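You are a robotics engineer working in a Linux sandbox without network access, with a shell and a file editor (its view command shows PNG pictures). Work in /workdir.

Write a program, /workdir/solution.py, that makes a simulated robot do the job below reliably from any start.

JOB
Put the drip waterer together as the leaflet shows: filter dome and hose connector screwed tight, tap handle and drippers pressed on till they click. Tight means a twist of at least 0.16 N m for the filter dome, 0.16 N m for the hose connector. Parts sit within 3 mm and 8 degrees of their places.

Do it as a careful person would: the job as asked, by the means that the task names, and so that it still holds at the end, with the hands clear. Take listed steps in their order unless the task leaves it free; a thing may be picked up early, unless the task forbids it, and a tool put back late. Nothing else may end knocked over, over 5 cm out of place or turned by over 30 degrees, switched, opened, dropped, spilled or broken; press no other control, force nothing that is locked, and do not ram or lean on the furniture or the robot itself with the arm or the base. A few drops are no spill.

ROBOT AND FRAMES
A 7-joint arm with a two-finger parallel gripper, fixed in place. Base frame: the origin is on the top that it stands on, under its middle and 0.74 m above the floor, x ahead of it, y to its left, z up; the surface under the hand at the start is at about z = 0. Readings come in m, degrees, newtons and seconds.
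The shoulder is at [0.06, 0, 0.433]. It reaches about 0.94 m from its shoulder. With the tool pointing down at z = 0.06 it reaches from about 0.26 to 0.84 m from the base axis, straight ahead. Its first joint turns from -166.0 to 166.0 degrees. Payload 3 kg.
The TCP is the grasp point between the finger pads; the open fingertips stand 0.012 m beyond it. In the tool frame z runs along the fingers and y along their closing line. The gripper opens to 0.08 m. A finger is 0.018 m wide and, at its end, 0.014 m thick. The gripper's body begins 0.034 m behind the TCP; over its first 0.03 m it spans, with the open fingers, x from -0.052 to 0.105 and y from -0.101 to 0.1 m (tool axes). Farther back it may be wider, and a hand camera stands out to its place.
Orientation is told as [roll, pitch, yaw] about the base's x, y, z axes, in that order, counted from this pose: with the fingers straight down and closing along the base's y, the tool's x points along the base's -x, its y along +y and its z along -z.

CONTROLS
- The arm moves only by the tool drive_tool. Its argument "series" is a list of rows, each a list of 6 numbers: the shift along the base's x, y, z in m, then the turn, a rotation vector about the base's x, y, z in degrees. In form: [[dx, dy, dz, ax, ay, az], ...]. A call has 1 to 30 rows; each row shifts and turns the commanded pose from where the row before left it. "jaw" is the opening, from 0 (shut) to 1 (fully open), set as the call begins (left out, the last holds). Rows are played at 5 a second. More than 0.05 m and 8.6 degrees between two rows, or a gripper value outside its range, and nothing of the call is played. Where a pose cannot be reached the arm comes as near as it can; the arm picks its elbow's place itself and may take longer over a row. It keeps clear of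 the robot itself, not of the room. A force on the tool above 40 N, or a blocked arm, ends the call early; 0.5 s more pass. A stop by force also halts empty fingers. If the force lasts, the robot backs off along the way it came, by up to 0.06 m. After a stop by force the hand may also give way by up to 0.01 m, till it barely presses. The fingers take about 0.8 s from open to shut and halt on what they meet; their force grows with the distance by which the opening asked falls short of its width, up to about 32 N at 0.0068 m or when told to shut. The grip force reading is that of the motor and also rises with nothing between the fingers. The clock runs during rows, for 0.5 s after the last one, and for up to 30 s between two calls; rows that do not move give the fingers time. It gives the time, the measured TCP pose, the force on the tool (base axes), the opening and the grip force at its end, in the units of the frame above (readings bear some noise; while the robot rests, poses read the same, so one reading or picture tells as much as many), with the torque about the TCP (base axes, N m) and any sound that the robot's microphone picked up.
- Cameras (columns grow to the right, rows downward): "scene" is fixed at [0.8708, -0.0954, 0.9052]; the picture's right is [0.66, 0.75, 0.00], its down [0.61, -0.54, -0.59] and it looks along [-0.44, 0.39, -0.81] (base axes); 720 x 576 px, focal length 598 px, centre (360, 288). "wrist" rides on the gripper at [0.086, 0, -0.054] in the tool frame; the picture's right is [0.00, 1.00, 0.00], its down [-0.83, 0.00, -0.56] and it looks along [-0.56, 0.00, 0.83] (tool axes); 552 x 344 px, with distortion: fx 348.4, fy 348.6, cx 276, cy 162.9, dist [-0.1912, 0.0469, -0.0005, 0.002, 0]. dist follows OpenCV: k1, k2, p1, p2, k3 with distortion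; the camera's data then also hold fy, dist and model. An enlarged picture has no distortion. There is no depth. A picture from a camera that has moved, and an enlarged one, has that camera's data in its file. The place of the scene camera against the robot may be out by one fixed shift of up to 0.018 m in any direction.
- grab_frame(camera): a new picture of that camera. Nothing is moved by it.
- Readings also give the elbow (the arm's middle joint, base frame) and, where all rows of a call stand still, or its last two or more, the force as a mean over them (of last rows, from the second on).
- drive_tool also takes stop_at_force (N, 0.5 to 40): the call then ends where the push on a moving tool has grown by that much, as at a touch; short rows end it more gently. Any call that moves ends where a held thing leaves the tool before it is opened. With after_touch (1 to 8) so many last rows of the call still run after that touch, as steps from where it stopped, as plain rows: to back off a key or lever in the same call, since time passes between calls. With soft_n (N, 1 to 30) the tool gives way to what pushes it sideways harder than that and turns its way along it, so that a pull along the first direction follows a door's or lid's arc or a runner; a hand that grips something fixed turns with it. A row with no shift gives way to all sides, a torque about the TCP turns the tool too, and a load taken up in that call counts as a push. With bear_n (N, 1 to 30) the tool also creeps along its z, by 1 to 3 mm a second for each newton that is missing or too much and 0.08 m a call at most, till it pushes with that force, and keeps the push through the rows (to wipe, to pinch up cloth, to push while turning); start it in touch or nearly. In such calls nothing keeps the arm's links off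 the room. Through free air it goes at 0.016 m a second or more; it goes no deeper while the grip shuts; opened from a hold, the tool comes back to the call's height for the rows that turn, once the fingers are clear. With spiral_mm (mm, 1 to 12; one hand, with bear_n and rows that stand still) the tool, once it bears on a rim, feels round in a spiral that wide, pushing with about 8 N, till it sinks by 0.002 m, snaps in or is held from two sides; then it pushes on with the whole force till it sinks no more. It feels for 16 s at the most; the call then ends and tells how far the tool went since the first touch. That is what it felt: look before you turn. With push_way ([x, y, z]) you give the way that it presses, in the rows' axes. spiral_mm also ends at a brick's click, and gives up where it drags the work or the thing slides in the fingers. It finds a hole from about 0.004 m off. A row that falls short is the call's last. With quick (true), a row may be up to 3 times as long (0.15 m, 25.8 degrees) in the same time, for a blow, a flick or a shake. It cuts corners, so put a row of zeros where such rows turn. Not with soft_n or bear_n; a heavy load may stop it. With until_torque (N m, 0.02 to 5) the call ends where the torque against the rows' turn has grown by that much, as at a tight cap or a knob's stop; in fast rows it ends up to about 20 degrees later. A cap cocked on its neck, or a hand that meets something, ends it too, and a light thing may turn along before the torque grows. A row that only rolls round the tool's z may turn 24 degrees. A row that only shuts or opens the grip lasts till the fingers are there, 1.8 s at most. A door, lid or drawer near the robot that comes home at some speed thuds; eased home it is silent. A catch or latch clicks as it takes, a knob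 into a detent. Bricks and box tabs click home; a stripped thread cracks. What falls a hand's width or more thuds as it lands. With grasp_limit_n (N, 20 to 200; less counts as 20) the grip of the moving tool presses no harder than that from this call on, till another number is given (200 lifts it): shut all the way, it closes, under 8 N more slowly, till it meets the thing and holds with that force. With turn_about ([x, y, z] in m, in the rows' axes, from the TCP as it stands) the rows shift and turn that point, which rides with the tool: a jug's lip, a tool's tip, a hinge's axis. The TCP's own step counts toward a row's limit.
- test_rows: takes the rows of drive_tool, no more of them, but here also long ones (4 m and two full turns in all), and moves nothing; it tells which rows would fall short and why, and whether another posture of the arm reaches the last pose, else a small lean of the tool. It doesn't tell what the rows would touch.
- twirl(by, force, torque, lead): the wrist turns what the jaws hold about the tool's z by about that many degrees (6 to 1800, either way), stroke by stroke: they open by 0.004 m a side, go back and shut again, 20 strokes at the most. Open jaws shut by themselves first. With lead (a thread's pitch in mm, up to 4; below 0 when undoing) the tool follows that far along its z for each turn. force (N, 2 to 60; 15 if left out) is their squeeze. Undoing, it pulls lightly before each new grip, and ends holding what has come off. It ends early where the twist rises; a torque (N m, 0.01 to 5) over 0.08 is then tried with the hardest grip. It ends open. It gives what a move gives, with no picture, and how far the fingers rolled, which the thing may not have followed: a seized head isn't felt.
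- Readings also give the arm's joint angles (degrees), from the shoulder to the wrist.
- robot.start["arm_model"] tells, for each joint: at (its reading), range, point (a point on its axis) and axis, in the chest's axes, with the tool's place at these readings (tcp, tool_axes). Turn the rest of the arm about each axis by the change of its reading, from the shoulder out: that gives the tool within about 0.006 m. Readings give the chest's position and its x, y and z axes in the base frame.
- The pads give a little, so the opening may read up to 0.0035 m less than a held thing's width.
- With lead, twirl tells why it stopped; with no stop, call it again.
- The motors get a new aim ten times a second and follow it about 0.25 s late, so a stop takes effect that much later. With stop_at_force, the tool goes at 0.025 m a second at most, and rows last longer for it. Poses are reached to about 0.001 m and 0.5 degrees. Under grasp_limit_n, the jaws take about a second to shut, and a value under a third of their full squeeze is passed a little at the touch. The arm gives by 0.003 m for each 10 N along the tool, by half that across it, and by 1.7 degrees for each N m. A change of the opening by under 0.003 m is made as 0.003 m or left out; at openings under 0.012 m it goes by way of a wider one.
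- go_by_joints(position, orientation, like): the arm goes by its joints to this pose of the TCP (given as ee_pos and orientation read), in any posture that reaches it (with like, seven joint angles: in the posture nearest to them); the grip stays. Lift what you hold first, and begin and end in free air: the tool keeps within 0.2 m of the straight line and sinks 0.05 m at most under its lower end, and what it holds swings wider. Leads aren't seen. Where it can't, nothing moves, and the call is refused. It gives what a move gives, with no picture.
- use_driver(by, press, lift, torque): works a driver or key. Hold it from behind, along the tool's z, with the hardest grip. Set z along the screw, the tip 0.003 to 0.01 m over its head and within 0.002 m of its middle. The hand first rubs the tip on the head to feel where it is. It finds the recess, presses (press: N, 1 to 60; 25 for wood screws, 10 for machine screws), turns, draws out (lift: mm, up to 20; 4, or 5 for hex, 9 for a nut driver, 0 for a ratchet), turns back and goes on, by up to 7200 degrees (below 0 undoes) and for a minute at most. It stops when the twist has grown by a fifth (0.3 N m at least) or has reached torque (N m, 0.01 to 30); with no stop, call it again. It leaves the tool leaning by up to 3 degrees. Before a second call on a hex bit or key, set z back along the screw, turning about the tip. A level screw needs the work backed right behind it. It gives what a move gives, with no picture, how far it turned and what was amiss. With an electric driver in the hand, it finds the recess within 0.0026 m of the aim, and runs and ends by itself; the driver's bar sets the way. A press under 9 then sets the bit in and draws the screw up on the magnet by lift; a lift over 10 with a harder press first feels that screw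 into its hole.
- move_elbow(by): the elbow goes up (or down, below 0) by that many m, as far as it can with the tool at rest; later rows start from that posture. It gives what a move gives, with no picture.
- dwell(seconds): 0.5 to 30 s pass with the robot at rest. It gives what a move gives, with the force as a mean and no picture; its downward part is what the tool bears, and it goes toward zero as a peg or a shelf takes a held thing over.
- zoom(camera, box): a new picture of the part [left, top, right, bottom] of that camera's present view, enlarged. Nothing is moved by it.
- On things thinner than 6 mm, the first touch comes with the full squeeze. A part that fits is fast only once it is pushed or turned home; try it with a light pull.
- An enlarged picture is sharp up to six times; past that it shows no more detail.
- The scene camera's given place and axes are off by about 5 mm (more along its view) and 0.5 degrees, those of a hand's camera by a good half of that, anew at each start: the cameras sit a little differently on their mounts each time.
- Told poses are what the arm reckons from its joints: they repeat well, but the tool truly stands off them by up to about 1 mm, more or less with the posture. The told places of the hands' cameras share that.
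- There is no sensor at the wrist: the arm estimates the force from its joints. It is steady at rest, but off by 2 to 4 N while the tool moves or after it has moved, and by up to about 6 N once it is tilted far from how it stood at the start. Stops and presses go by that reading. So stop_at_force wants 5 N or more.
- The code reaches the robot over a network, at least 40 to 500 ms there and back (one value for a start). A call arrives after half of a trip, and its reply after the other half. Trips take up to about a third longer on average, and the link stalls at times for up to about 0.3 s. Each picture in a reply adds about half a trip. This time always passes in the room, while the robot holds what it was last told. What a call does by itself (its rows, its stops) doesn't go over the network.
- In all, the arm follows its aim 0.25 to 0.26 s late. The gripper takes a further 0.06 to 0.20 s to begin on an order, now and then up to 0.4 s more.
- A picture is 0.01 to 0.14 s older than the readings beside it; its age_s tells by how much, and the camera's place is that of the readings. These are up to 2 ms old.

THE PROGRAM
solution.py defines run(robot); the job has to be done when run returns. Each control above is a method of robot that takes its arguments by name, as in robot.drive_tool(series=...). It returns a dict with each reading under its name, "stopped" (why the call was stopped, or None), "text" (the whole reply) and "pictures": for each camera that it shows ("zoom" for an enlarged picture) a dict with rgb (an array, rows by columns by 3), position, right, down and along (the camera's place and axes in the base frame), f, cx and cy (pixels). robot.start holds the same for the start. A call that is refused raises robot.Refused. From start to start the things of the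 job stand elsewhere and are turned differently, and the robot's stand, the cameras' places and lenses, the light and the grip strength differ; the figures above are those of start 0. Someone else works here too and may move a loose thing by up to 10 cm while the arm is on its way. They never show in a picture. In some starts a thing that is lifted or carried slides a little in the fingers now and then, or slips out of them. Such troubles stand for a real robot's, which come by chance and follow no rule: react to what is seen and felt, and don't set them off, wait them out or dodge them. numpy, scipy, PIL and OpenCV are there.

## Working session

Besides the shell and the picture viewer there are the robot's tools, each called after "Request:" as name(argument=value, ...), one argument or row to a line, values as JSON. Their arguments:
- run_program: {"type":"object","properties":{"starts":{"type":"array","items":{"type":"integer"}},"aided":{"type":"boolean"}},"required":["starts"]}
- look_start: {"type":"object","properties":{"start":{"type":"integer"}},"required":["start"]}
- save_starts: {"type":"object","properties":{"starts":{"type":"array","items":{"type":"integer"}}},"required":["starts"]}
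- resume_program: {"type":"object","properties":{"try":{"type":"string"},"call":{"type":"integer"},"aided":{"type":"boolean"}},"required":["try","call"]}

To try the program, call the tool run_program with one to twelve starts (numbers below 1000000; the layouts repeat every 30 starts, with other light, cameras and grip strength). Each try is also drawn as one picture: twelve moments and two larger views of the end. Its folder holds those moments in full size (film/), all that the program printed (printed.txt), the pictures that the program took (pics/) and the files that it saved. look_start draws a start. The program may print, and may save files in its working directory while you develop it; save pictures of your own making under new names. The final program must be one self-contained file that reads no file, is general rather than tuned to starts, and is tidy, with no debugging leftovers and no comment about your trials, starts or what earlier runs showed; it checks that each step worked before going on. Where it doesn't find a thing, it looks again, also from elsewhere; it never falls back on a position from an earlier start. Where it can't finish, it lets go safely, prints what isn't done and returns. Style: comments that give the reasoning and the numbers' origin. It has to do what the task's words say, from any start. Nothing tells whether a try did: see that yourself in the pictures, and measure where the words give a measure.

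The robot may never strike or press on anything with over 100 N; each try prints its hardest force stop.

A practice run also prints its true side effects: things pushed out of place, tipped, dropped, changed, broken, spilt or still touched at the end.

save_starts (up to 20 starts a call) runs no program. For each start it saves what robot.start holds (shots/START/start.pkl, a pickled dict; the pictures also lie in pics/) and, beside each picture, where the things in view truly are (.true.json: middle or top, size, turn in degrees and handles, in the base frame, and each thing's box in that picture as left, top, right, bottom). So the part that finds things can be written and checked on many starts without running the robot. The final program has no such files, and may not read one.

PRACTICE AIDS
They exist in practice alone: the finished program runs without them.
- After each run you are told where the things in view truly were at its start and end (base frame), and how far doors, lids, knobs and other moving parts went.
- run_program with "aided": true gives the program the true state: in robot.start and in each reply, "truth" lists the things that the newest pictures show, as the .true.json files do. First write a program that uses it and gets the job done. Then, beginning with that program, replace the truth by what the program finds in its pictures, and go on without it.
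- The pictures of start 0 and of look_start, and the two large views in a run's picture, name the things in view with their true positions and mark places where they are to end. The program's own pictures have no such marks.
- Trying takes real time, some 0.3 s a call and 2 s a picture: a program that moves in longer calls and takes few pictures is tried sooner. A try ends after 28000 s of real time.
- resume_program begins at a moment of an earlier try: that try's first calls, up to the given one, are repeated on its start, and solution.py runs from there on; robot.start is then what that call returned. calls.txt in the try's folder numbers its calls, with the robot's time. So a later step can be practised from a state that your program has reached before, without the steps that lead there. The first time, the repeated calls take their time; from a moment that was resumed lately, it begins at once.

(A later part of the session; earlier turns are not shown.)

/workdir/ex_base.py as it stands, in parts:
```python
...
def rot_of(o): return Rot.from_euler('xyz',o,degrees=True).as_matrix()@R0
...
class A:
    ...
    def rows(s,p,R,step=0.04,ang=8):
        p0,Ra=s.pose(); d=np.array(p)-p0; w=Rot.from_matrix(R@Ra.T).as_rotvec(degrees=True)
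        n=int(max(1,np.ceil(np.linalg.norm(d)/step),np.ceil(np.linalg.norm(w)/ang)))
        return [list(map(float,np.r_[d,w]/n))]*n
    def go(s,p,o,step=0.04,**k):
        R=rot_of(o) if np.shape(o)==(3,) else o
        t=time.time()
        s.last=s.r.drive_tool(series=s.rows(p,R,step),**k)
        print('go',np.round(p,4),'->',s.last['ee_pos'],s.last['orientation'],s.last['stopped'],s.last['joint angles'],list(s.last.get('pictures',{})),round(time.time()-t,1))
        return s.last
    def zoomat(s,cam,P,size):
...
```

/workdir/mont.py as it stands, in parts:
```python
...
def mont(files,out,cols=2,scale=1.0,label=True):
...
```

View /workdir/v/a.png

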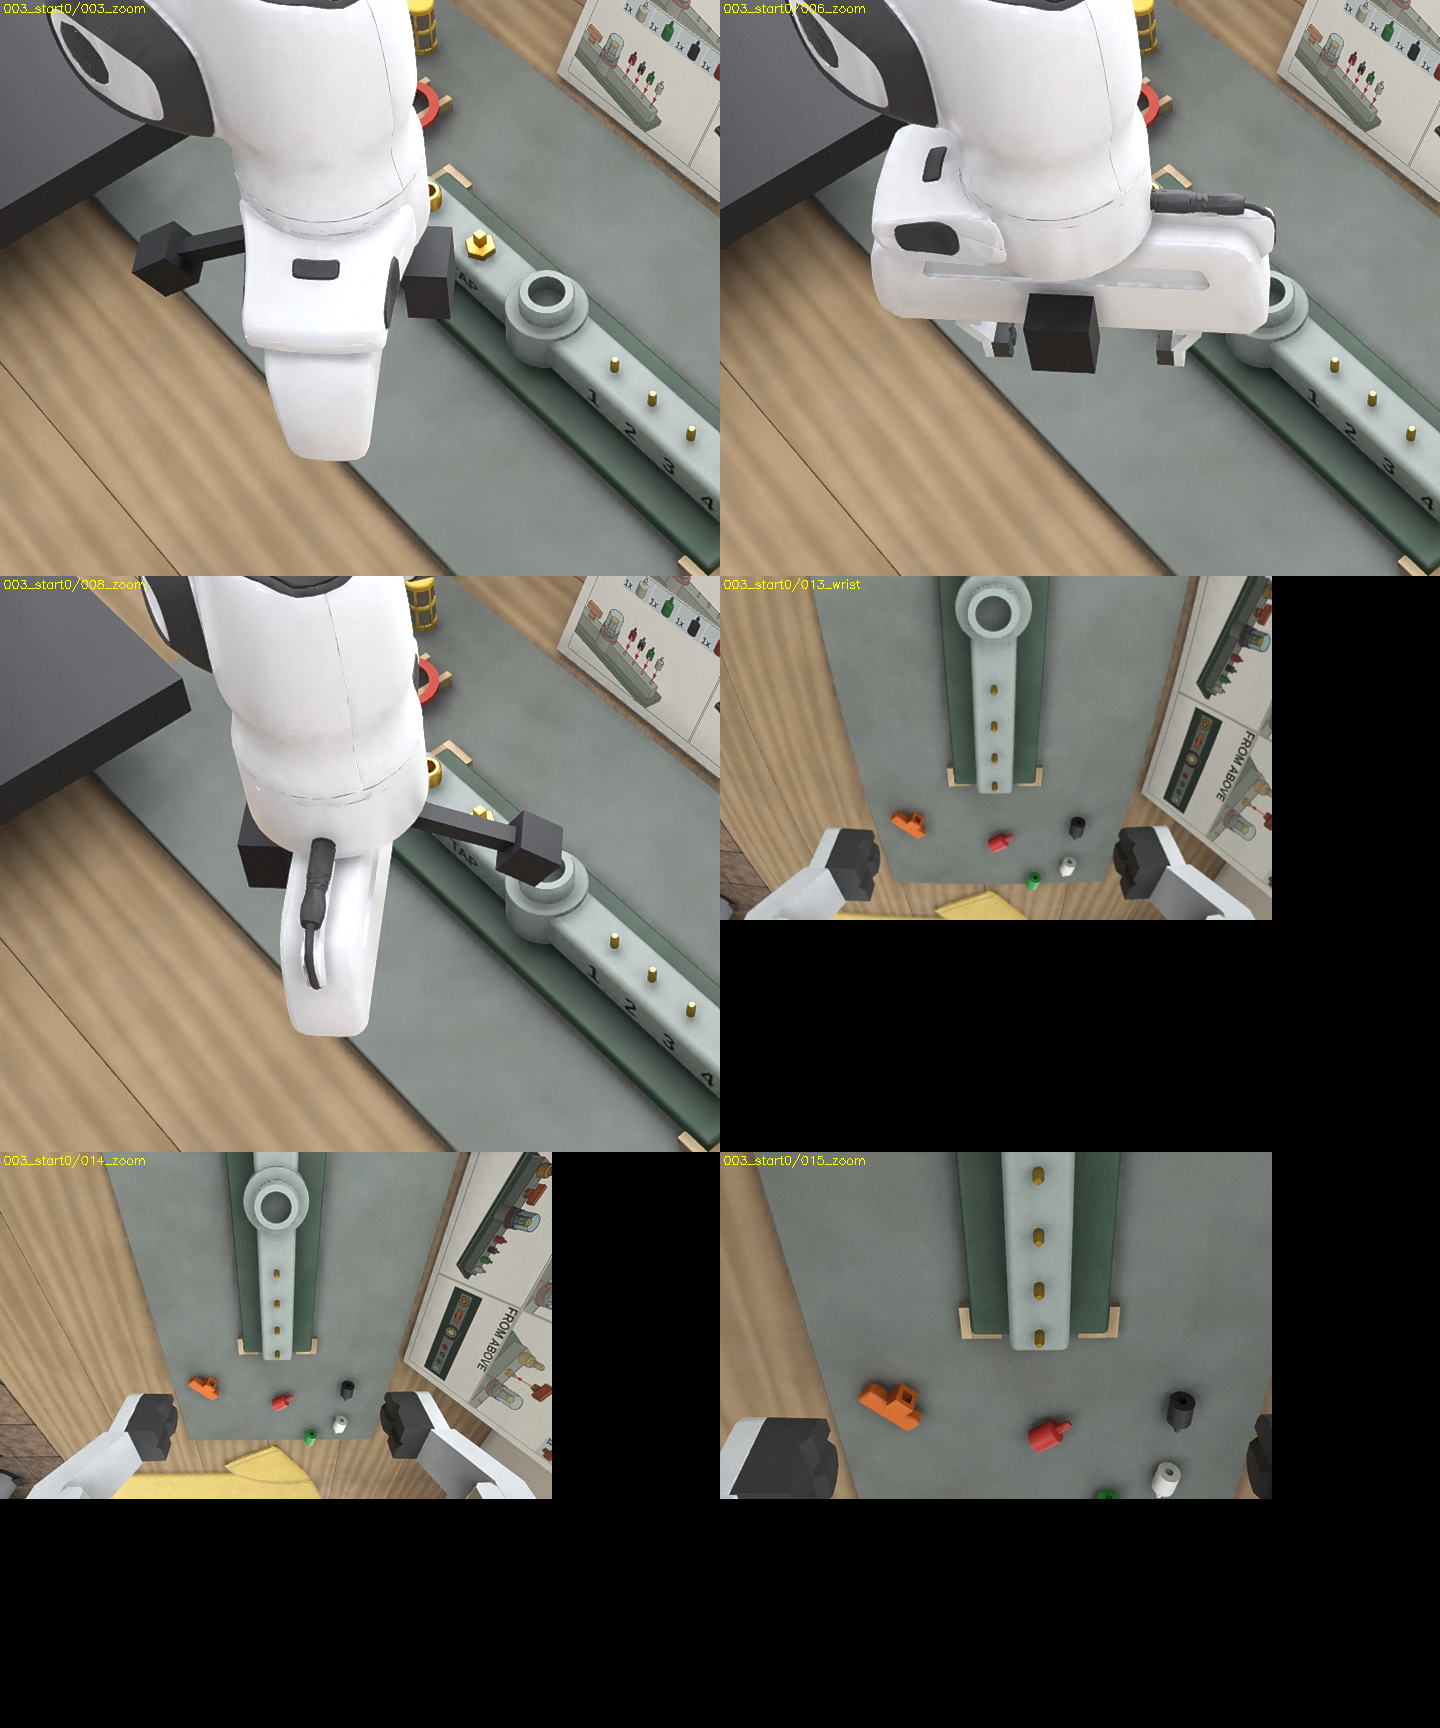

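```bash
cd /workdir; cat >> ex_base.py <<'E'
    def camlook(s,P,dist,az,el,**k):
        # camera at azimuth az (deg), elevation el seen from P; tool x side low
        a,e=np.radians([az,el]); al=-np.array([np.cos(a)*np.cos(e),np.sin(a)*np.cos(e),np.sin(e)])
        rt=np.array([np.sin(a),-np.cos(a),0]); dn=np.cross(al,rt)
        C=np.array([[0,1,0],[-.8278,0,-.5611],[-.5611,0,.8278]])
        R=np.array([rt,dn,al]).T@C
        p=np.array(P)-al*dist-R@[.086,0,-.054]
        return s.go(p,R,**k)
E
cat ex_base.py > solution.py; cat >> solution.py <<'E'
def run(robot):
    a=A(robot)
    r=a.go([0.35,0.25,0.33],[0,0,0])
    c=robot.start['pictures']['scene']
    P=np.array([0.53,0.12,0.33]); v=P-c['position']; v/=np.linalg.norm(v)
    z=np.array([0,0,-1.]); z-=v*(z@v); z/=np.linalg.norm(z)
    R=np.array([np.cross(v,z),v,z]).T
    P2=P+0.04*z
    print(robot.test_rows(series=a.rows(P2,R))['text'])
    a.go(P2,R); a.last=robot.dwell(seconds=1); print(a.last['text'])
    a.zoomat('scene',P2-0.06*z+0.02*R[:,0],0.26)
    a.go(P2,R,jaw=0);a.last=robot.dwell(seconds=1); print(a.last['text'])
    robot.grab_frame(camera='wrist')
    robot.zoom(camera='wrist',box=[196,244,356,344])
    a.go([0.45,0.2,0.3],[0,0,0],jaw=1)
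    for x in (0.305,0.36,0.43,0.48,0.58):
        a.camlook([x,0.31,0.05],0.2,-90,50); a.last=robot.dwell(seconds=.6)
        a.zoomat('wrist',[x,0.31,0.05],0.1)
    for x in (0.305,0.36,0.43,0.48,0.58):
        a.camlook([x,0.31,0.05],0.2,180,89.9); a.last=robot.dwell(seconds=.6)
        a.zoomat('wrist',[x,0.31,0.05],0.1)
E
```

```text
(no output)
```

Request:
run_program(
  starts=[0],
)

```text
start 0: the program ran to its end; ended at 42 s after 40 calls; force stops 0; side effects: none; picture: runs/004_start0/film.png
truly, at the start (base frame, m): sealing ring middle [0.19, 0.37, 0.021], turned 0.0 degrees; filter cartridge middle [0.138, 0.43, 0.032], turned 65.0 degrees; filter dome middle [0.079, 0.389, 0.038], turned -7.0 degrees; hose connector middle [0.255, 0.229, 0.021], turned 42.0 degrees; tap handle middle [0.69, 0.203, 0.016], turned 43.0 degrees; red dripper middle [0.72, 0.319, 0.018], turned 126.0 degrees; black dripper middle [0.703, 0.414, 0.018], turned 0.0 degrees; green dripper middle [0.823, 0.364, 0.018], turned -11.0 degrees; white dripper middle [0.787, 0.412, 0.018], turned -9.0 degrees; waterer leaflet middle [0.44, 0.585, 0.134], turned 0.0 degrees; drip manifold middle [0.44, 0.31, 0.039], turned 0.0 degrees; watering board middle [0.44, 0.315, 0.009], turned 0.0 degrees
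truly, at the end (base frame, m): sealing ring middle [0.19, 0.37, 0.021], turned 0.0 degrees; filter cartridge middle [0.138, 0.43, 0.032], turned 65.0 degrees; filter dome middle [0.079, 0.389, 0.038], turned -7.0 degrees; hose connector middle [0.255, 0.229, 0.021], turned 42.0 degrees; tap handle middle [0.69, 0.203, 0.016], turned 43.0 degrees; red dripper middle [0.72, 0.319, 0.018], turned 126.0 degrees; black dripper middle [0.703, 0.414, 0.018], turned 0.0 degrees; green dripper middle [0.823, 0.364, 0.018], turned -11.0 degrees; white dripper middle [0.787, 0.412, 0.018], turned -9.0 degrees; drip manifold middle [0.44, 0.31, 0.039], turned 0.0 degrees; watering board middle [0.44, 0.315, 0.009], turned 0.0 degrees; waterer leaflet middle [0.44, 0.585, 0.134], turned 0.0 degrees
2, 48.8] [] 1.5
every row is in reach
go [0.5577 0.1025 0.307 ] -> [0.5579, 0.1022, 0.307] [-55.1, 0.1, 57.8] None [41.0, 1.1, -21.9, 144.4, -98.5, 40.0, 46.8] [] 1.5
clock: 6.9
ee_pos: [0.5574, 0.1025, 0.3069]
orientation: [-55.0, 0.0, 57.7]
force: [-4.2, 1.1, -1.6]
mean force: [-4.16, 1.16, -1.57]
wrist_torque: [-0.13, -0.32, -0.02]
grip_width: 0.08
finger_force: 0.1
joint angles: [41.0, 1.1, -21.9, 144.4, -98.3, 40.1, 46.8]
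elbow: [0.142, 0.0309, 0.748]
chest position: [-0.0001, -0.0, 0.433]
chest axes: [[1.0, 0.0, 0.0], [0.0, 1.0, 0.0], [0.0, 0.0, 1.0]]
go [0.5577 0.1025 0.307 ] -> [0.5574, 0.1025, 0.3069] [-55.0, 0.0, 57.7] None [41.0, 1.1, -21.9, 144.4, -98.3, 40.1, 46.8] [] 0.9
clock: 10.3
ee_pos: [0.5574, 0.1025, 0.3069]
orientation: [-55.0, 0.0, 57.7]
force: [-4.1, 1.2, -1.6]
mean force: [-4.13, 1.16, -1.56]
wrist_torque: [-0.13, -0.33, -0.02]
grip_width: 0.0
finger_force: 22.3
joint angles: [41.0, 1.1, -21.9, 144.4, -98.3, 40.1, 46.8]
elbow: [0.142, 0.0309, 0.748]
chest position: [-0.0001, -0.0, 0.433]
chest axes: [[1.0, 0.0, 0.0], [0.0, 1.0, 0.0], [0.0, 0.0, 1.0]]
go [0.45 0.2  0.3 ] -> [0.4507, 0.201, 0.3002] [0.0, 0.0, -0.1] None [46.8, -6.7, -19.9, 147.7, -3.6, 38.6, 30.0] [] 1.5
go [0.305  0.2725 0.1583] -> [0.3052, 0.2728, 0.1584] [-0.3, -5.7, 90.0] None [56.9, 10.6, -1.7, 160.7, 40.4, 5.1, -74.8] [] 1.7
go [0.36   0.2725 0.1583] -> [0.3607, 0.272, 0.1585] [0.2, -6.0, 90.0] None [52.7, 13.7, -5.6, 154.2, 35.3, 9.6, -77.3] [] 0.6
go [0.43   0.2725 0.1583] -> [0.4303, 0.2731, 0.1582] [0.3, -5.9, 90.1] None [48.6, 18.8, -9.0, 144.5, 30.1, 15.3, -78.9] [] 0.6
go [0.48   0.2725 0.1583] -> [0.4798, 0.2721, 0.1576] [0.2, -5.9, 90.1] None [47.2, 23.0, -11.9, 136.8, 29.4, 19.6, -81.4] [] 0.6
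go [0.58   0.2725 0.1583] -> [0.5809, 0.272, 0.1583] [0.3, -5.9, 90.1] None [42.4, 32.8, -14.5, 118.8, 27.4, 29.4, -83.8] [] 0.7
go [0.3457 0.31   0.1571] -> [0.3445, 0.3107, 0.1576] [-0.3, 34.0, -0.4] None [67.9, 26.3, -27.0, 131.0, 38.5, 60.5, 11.0] [] 1.7
go [0.4007 0.31   0.1571] -> [0.4009, 0.3095, 0.1564] [-0.3, 34.1, -0.1] None [62.7, 32.0, -27.2, 121.6, 36.4, 65.7, 9.4] [] 0.6
go [0.4707 0.31   0.1571] -> [0.4719, 0.3099, 0.1565] [-0.3, 34.1, -0.1] None [57.4, 39.9, -28.1, 108.0, 35.4, 72.8, 8.2] [] 0.6
go [0.5207 0.31   0.1571] -> [0.5204, 0.3102, 0.1567] [-0.3, 34.0, 0.0] None [52.4, 45.5, -27.3, 97.3, 34.4, 77.7, 8.3] [] 0.6
go [0.6207 0.31   0.1571] -> [0.6211, 0.3111, 0.1578] [-0.1, 34.2, 0.1] None [41.3, 61.3, -26.3, 66.7, 34.3, 91.5, 10.5] [] 0.7
```

```bash
cd /workdir; ls runs/004_start0/pics | grep png | tr '\n' ' '; cat > rect.py <<'E'
import json,cv2,numpy as np
def load(f):
    c=json.load(open(f.replace('.png','.json'))); c={k:(np.array(v) if isinstance(v,list) else v) for k,v in c.items()}
    c['rgb']=cv2.imread(f)[:,:,::-1].copy(); return c
def proj(c,P):
    q=(np.asarray(P)-c['position'])@np.array([c['right'],c['down'],c['along']]).T
    x,y=q[...,0]/q[...,2],q[...,1]/q[...,2]
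    if 'dist' in c:
        k1,k2,p1,p2,k3=c['dist']; r=x*x+y*y; g=1+k1*r+k2*r*r
        x,y=x*g+2*p1*x*y+p2*(r+2*x*x),y*g+p1*(r+2*y*y)+2*p2*x*y
    return np.stack([c['f']*x+c['cx'],c.get('fy',c['f'])*y+c['cy']],-1)
def rect(c,O,U,V,ur,vr,s,grid=10):
    u=np.arange(ur[0],ur[1],1/s); v=np.arange(vr[0],vr[1],1/s)
    P=np.array(O)+u[None,:,None]*np.array(U)*1e-3+v[:,None,None]*np.array(V)*1e-3
    m=proj(c,P).astype(np.float32)-0.5
    im=cv2.remap(c['rgb'],m[...,0],m[...,1],cv2.INTER_CUBIC)[:,:,::-1].copy()
    ov=im.copy()
    if grid:
      for g in range(int(np.ceil(ur[0]/grid))*grid,int(ur[1]),grid):
        x=int(round((g-ur[0])*s)); cv2.line(ov,(x,0),(x,im.shape[0]),(255,0,255) if g else (0,255,0),1); cv2.putText(im,str(g),(x+2,10),0,0.35,(0,255,255),1);cv2.putText(ov,str(g),(x+2,10),0,0.35,(0,255,255),1)
      for g in range(int(np.ceil(vr[0]/grid))*grid,int(vr[1]),grid):
        y=int(round((g-vr[0])*s)); cv2.line(ov,(0,y),(im.shape[1],y),(255,0,255) if g else (0,255,0),1); cv2.putText(im,str(g),(2,y-2),0,0.35,(0,255,255),1);cv2.putText(ov,str(g),(2,y-2),0,0.35,(0,255,255),1)
    return cv2.addWeighted(im,.65,ov,.35,0)
E
python3 - <<'E'
from rect import *; from ex_base import rot_of; import glob; from mont import mont
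fs=sorted(glob.glob('runs/004_start0/pics/*.png'))[2:]
c=load(fs[0]); R=rot_of([-55,0,57.7]); p=np.array([0.5574,0.1025,0.3069])
cv2.imwrite('v/a.png',rect(c,p,R[:,0],R[:,2],(-80,130),(-150,30),5))
mont(fs[1:3],'v/b.png',2)
mont(fs[3:],'v/c.png',3)
E
```

```text
000_scene.png 000_wrist.png 006_zoom.png 010_wrist.png 011_zoom.png 016_zoom.png 019_zoom.png 023_zoom.png 026_zoom.png 030_zoom.png 033_zoom.png 037_zoom.png 040_zoom.png 044_zoom.png 047_zoom.png 
```

View /workdir/v/a.png

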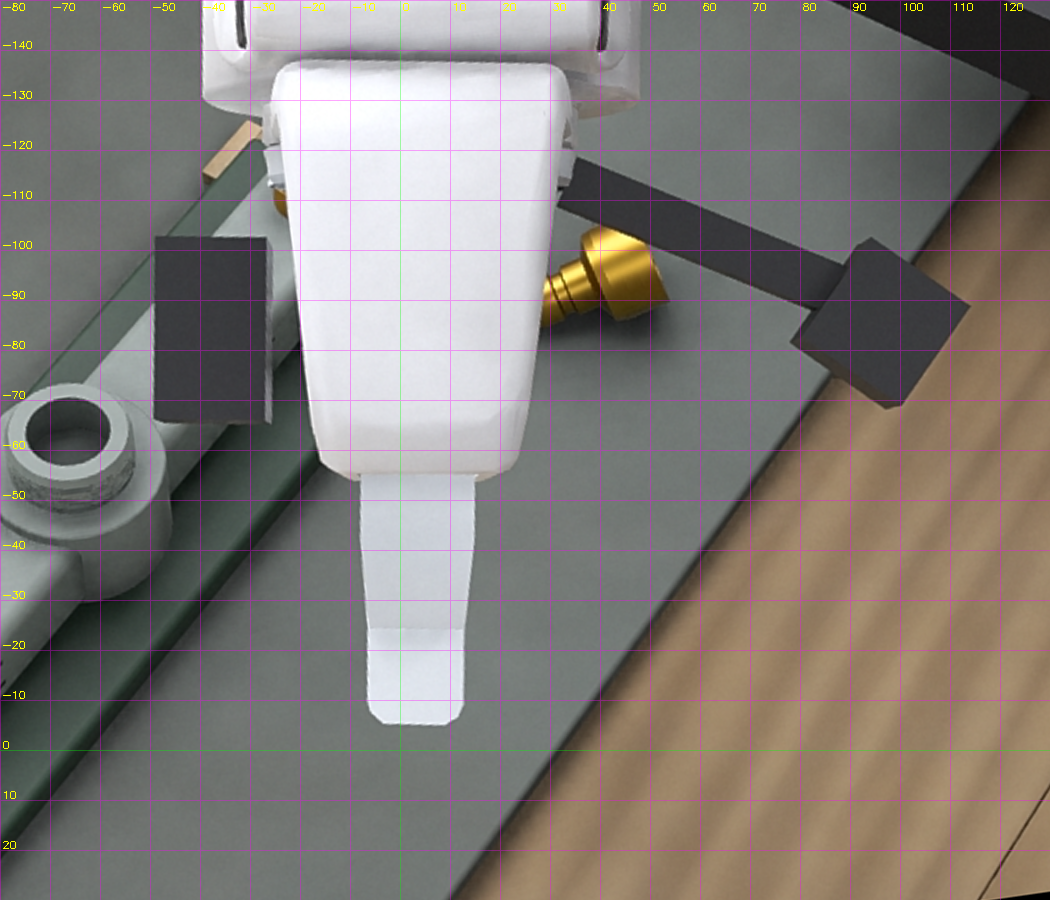

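View /workdir/v/b.png

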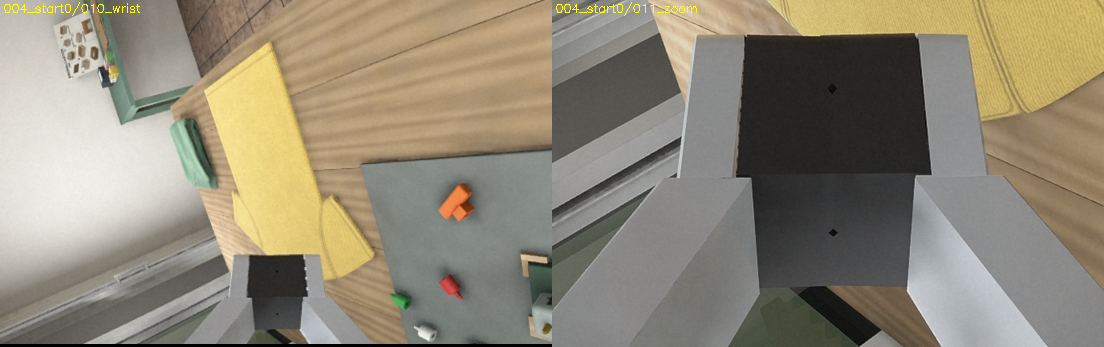

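View /workdir/v/c.png

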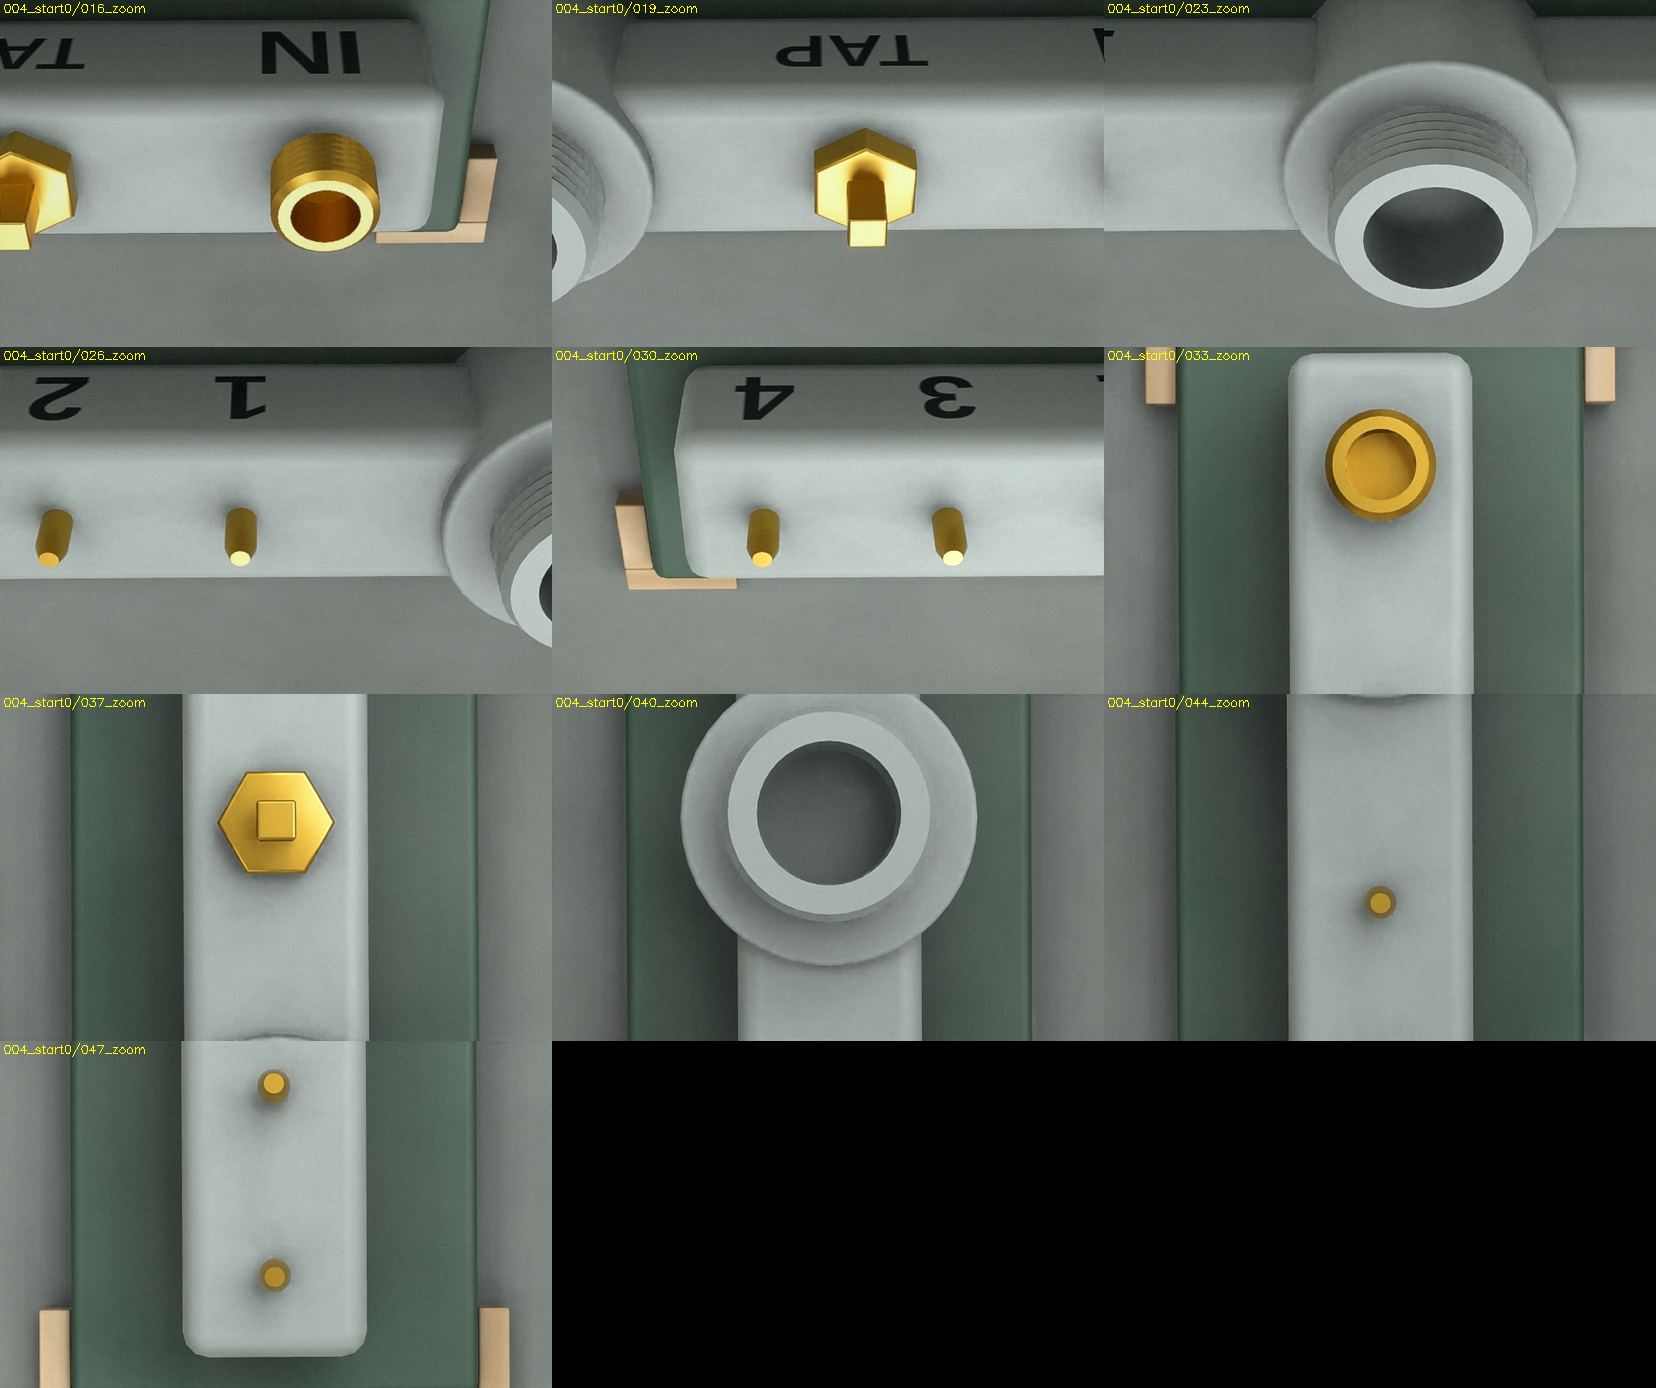

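```bash
cd /workdir
python3 - <<'E'
from rect import *; from mont import mont
ims=[]
for s in (0,2,5,10):
    c=load(f'shots/{s}/pics/000_scene.png')
    ims.append(rect(c,[0,0,0.1],[1,0,0],[0,-1,0],(-300,300),(-300,300),1,50))
mont(ims,'v/a.png',4,0.8)
ims=[]
for s,m,yaw in ((0,[.44,.31],0),(1,[.332,-.106],-135),(8,[.44,.31],0),(5,[.31,.36],-90)):
    c=load(f'shots/{s}/pics/000_scene.png'); a=np.radians(yaw)
    U=np.array([np.cos(a),np.sin(a),0]);V=np.array([np.sin(a),-np.cos(a),0])
    ims.append(rect(c,m+[0.008],U,V,(-600,600),(-500,400),0.7,100))
mont(ims,'v/b.png',2)
E
```

```text
(no output)
```

View /workdir/v/a.png

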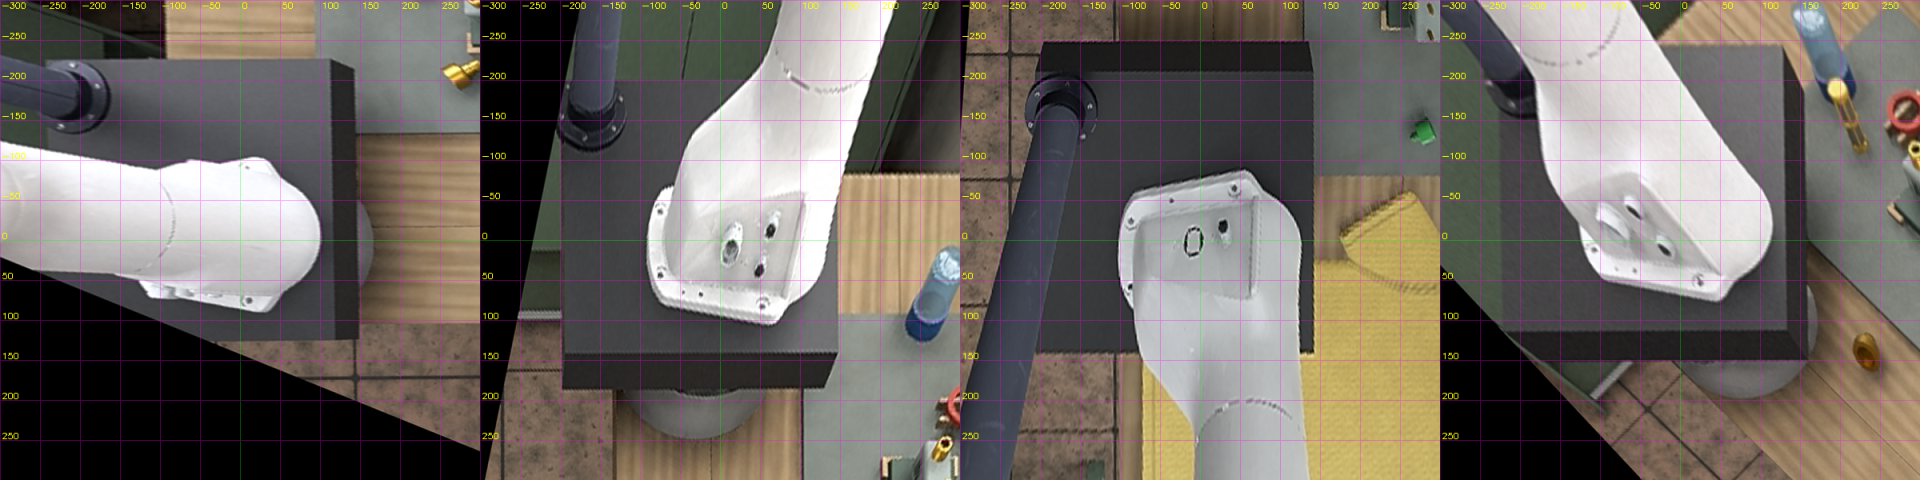

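View /workdir/v/b.png

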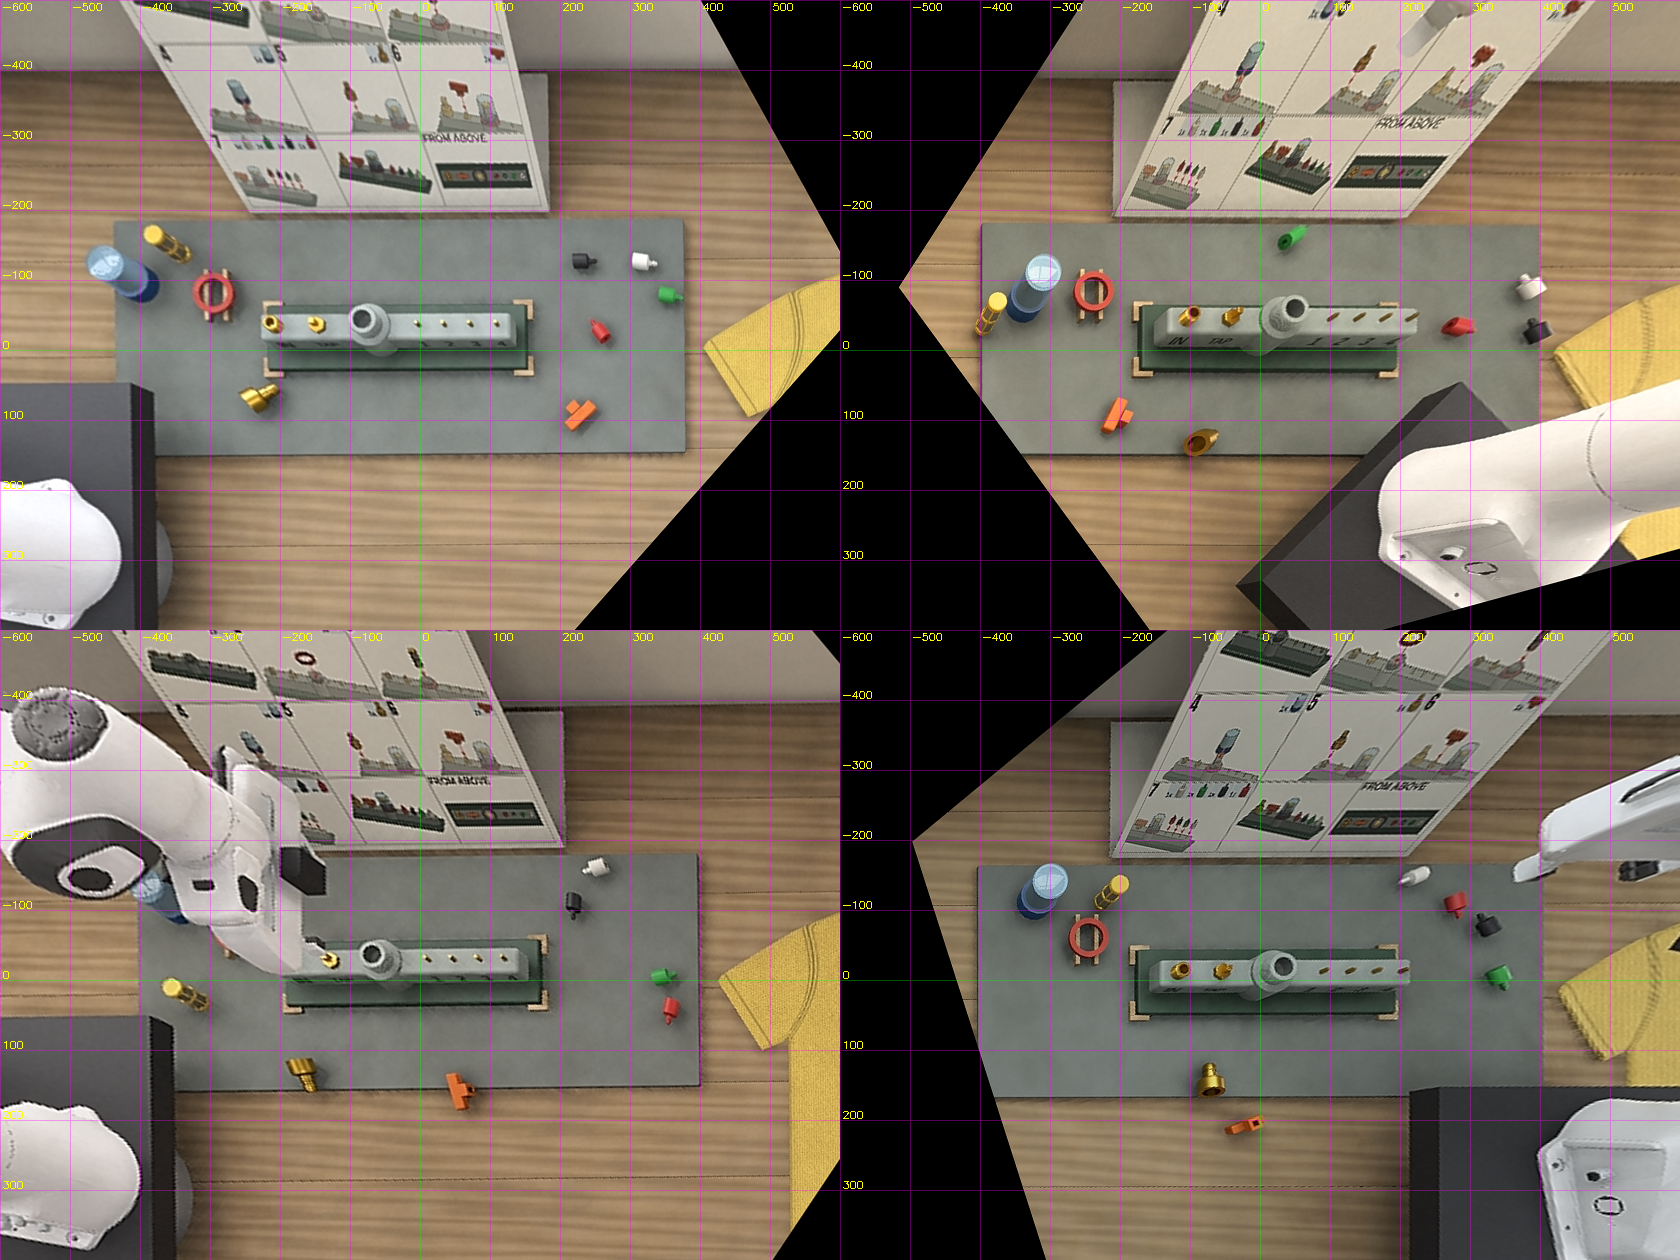

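```bash
cd /workdir; python3 - <<'E'
from rect import *; from mont import mont
def mf(s):
    T={t['name']:t for c in('wrist','scene') for t in json.load(open(f'shots/{s}/pics/000_{c}.true.json'))['things']}
    if 'drip manifold' in T: m=T['drip manifold']; return m['centre'][:2],m['yaw']
    m=T['watering board']; a=np.radians(m['yaw']); return list(np.array(m['centre'][:2])-.005*np.array([-np.sin(a),np.cos(a)])),m['yaw']
ims=[];l=[]
for s in range(12):
    try: m,yaw=mf(s)
    except Exception as e: print(s,e); continue
    c=load(f'shots/{s}/pics/000_scene.png'); a=np.radians(yaw)
    U=np.array([np.cos(a),np.sin(a),0]);V=np.array([-np.sin(a),np.cos(a),0])
    if s in(0,8,9,11,5,7):
        ims.append(rect(c,m+[0.25],U,-V,(-600,600),(-550,-150),0.7,50)); print(s,(c['position']-np.array(m+[0]))@V,c['position'][2])
    e=np.radians(64);W=V*np.cos(e)+np.array([0,0,np.sin(e)])
    l.append(rect(c,np.array(m+[0])+V*.18,U,-W,(20,240),(-110,0),1.6,0))
mont(ims,'v/a.png',2);mont(l,'v/b.png',4)
E
```

```text
0 -0.4054 0.9052
5 -0.29179999999999995 0.7762
7 -0.5022579466768047 0.5986
8 -0.6678 1.3956
9 -0.6031 0.6232
11 'watering board'
```

View /workdir/v/a.png

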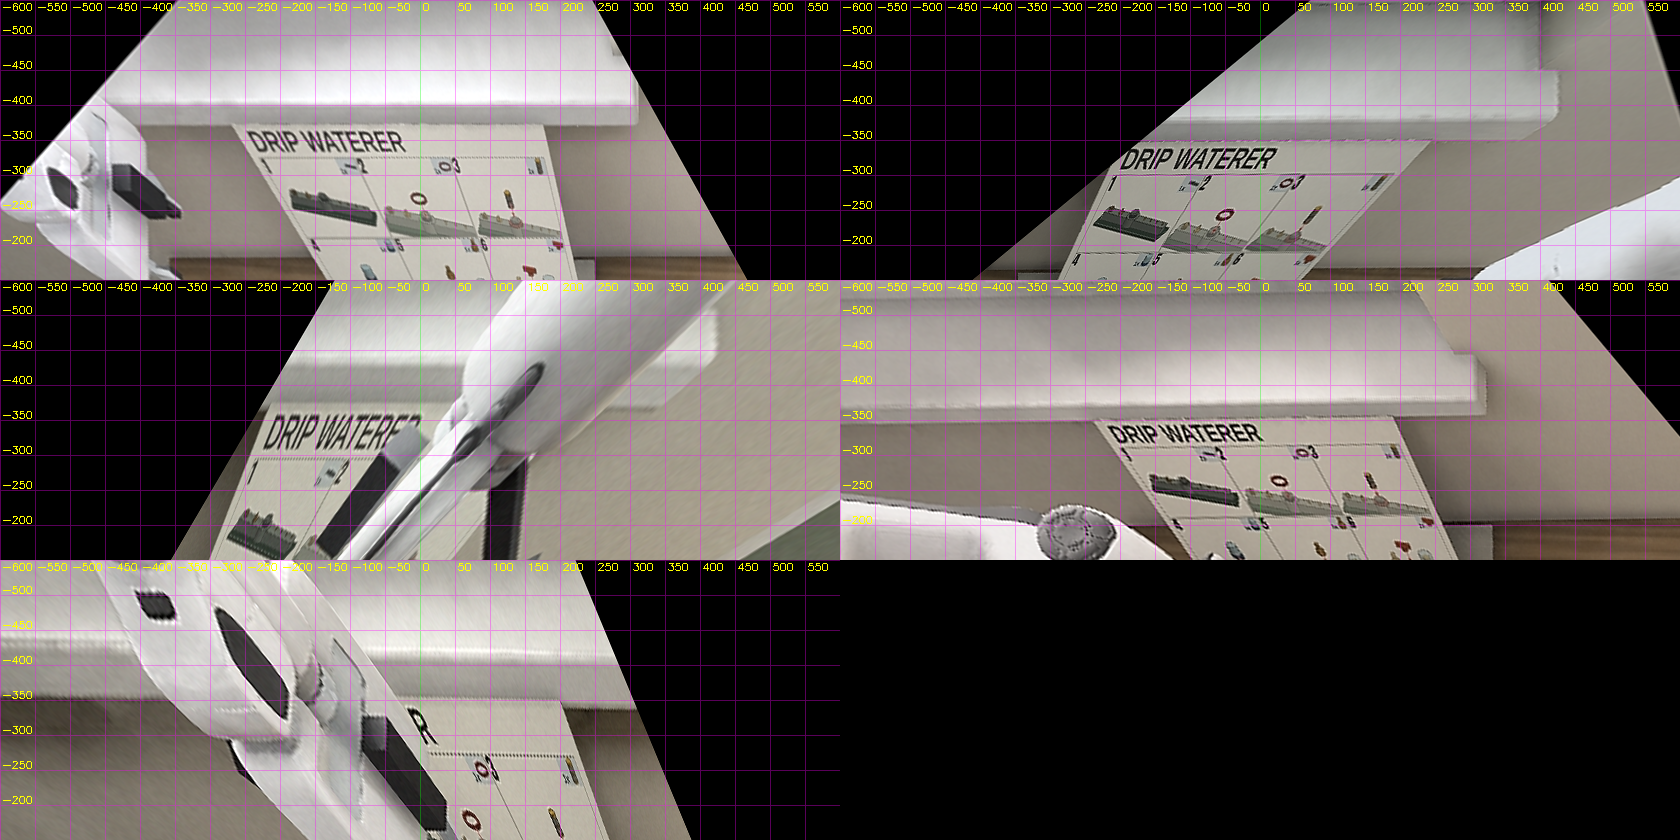

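View /workdir/v/b.png

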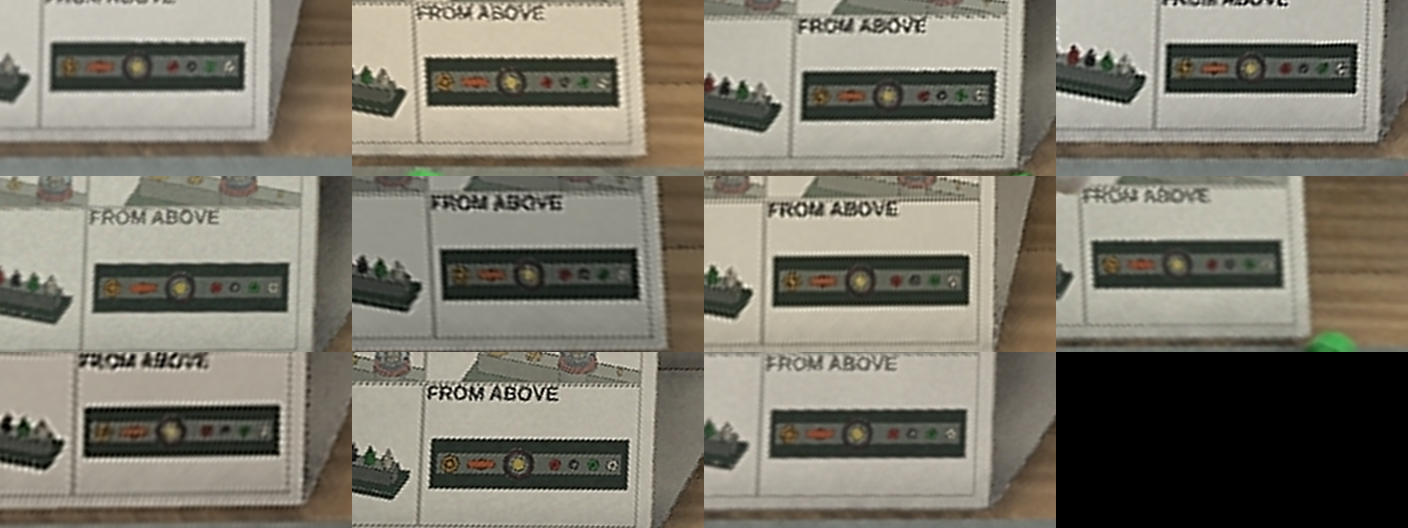

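```bash
cd /workdir
cat ex_base.py > solution.py; cat >> solution.py <<'E'
def run(robot):
    a=A(robot)
    T={t['name']:t for t in robot.start['truth']}
    def shot(P,d,az,el,size):
        a.camlook(P,d,az,el); a.last=robot.dwell(seconds=.6); a.zoomat('wrist',P,size)
    a.go([0.25,0.35,0.3],[0,0,0])
    for n,az,el,size in (('sealing ring',-90,89.9,.11),('sealing ring',-90,35,.11),('filter cartridge',-70,40,.09),('filter dome',-70,40,.11)):
        shot(T[n]['centre'],0.25 if el<80 else .2,az,el,size)
    a.go([0.35,0.25,0.3],[0,0,0])
    for n,az,el,size in (('hose connector',180,89.9,.08),('hose connector',222,45,.08),('tap handle',180,89.9,.08),('tap handle',133,45,.08),('red dripper',180,75,.06),('black dripper',180,45,.06)):
        shot(T[n]['centre'],0.2,az,el,size)
    a.go([0.5,0.25,0.3],[0,0,0])
    for x in (0.305,0.36,0.43,0.52):
        shot([x,.31,.055],.22,-90,25,.1)
E
```

```text
(no output)
```

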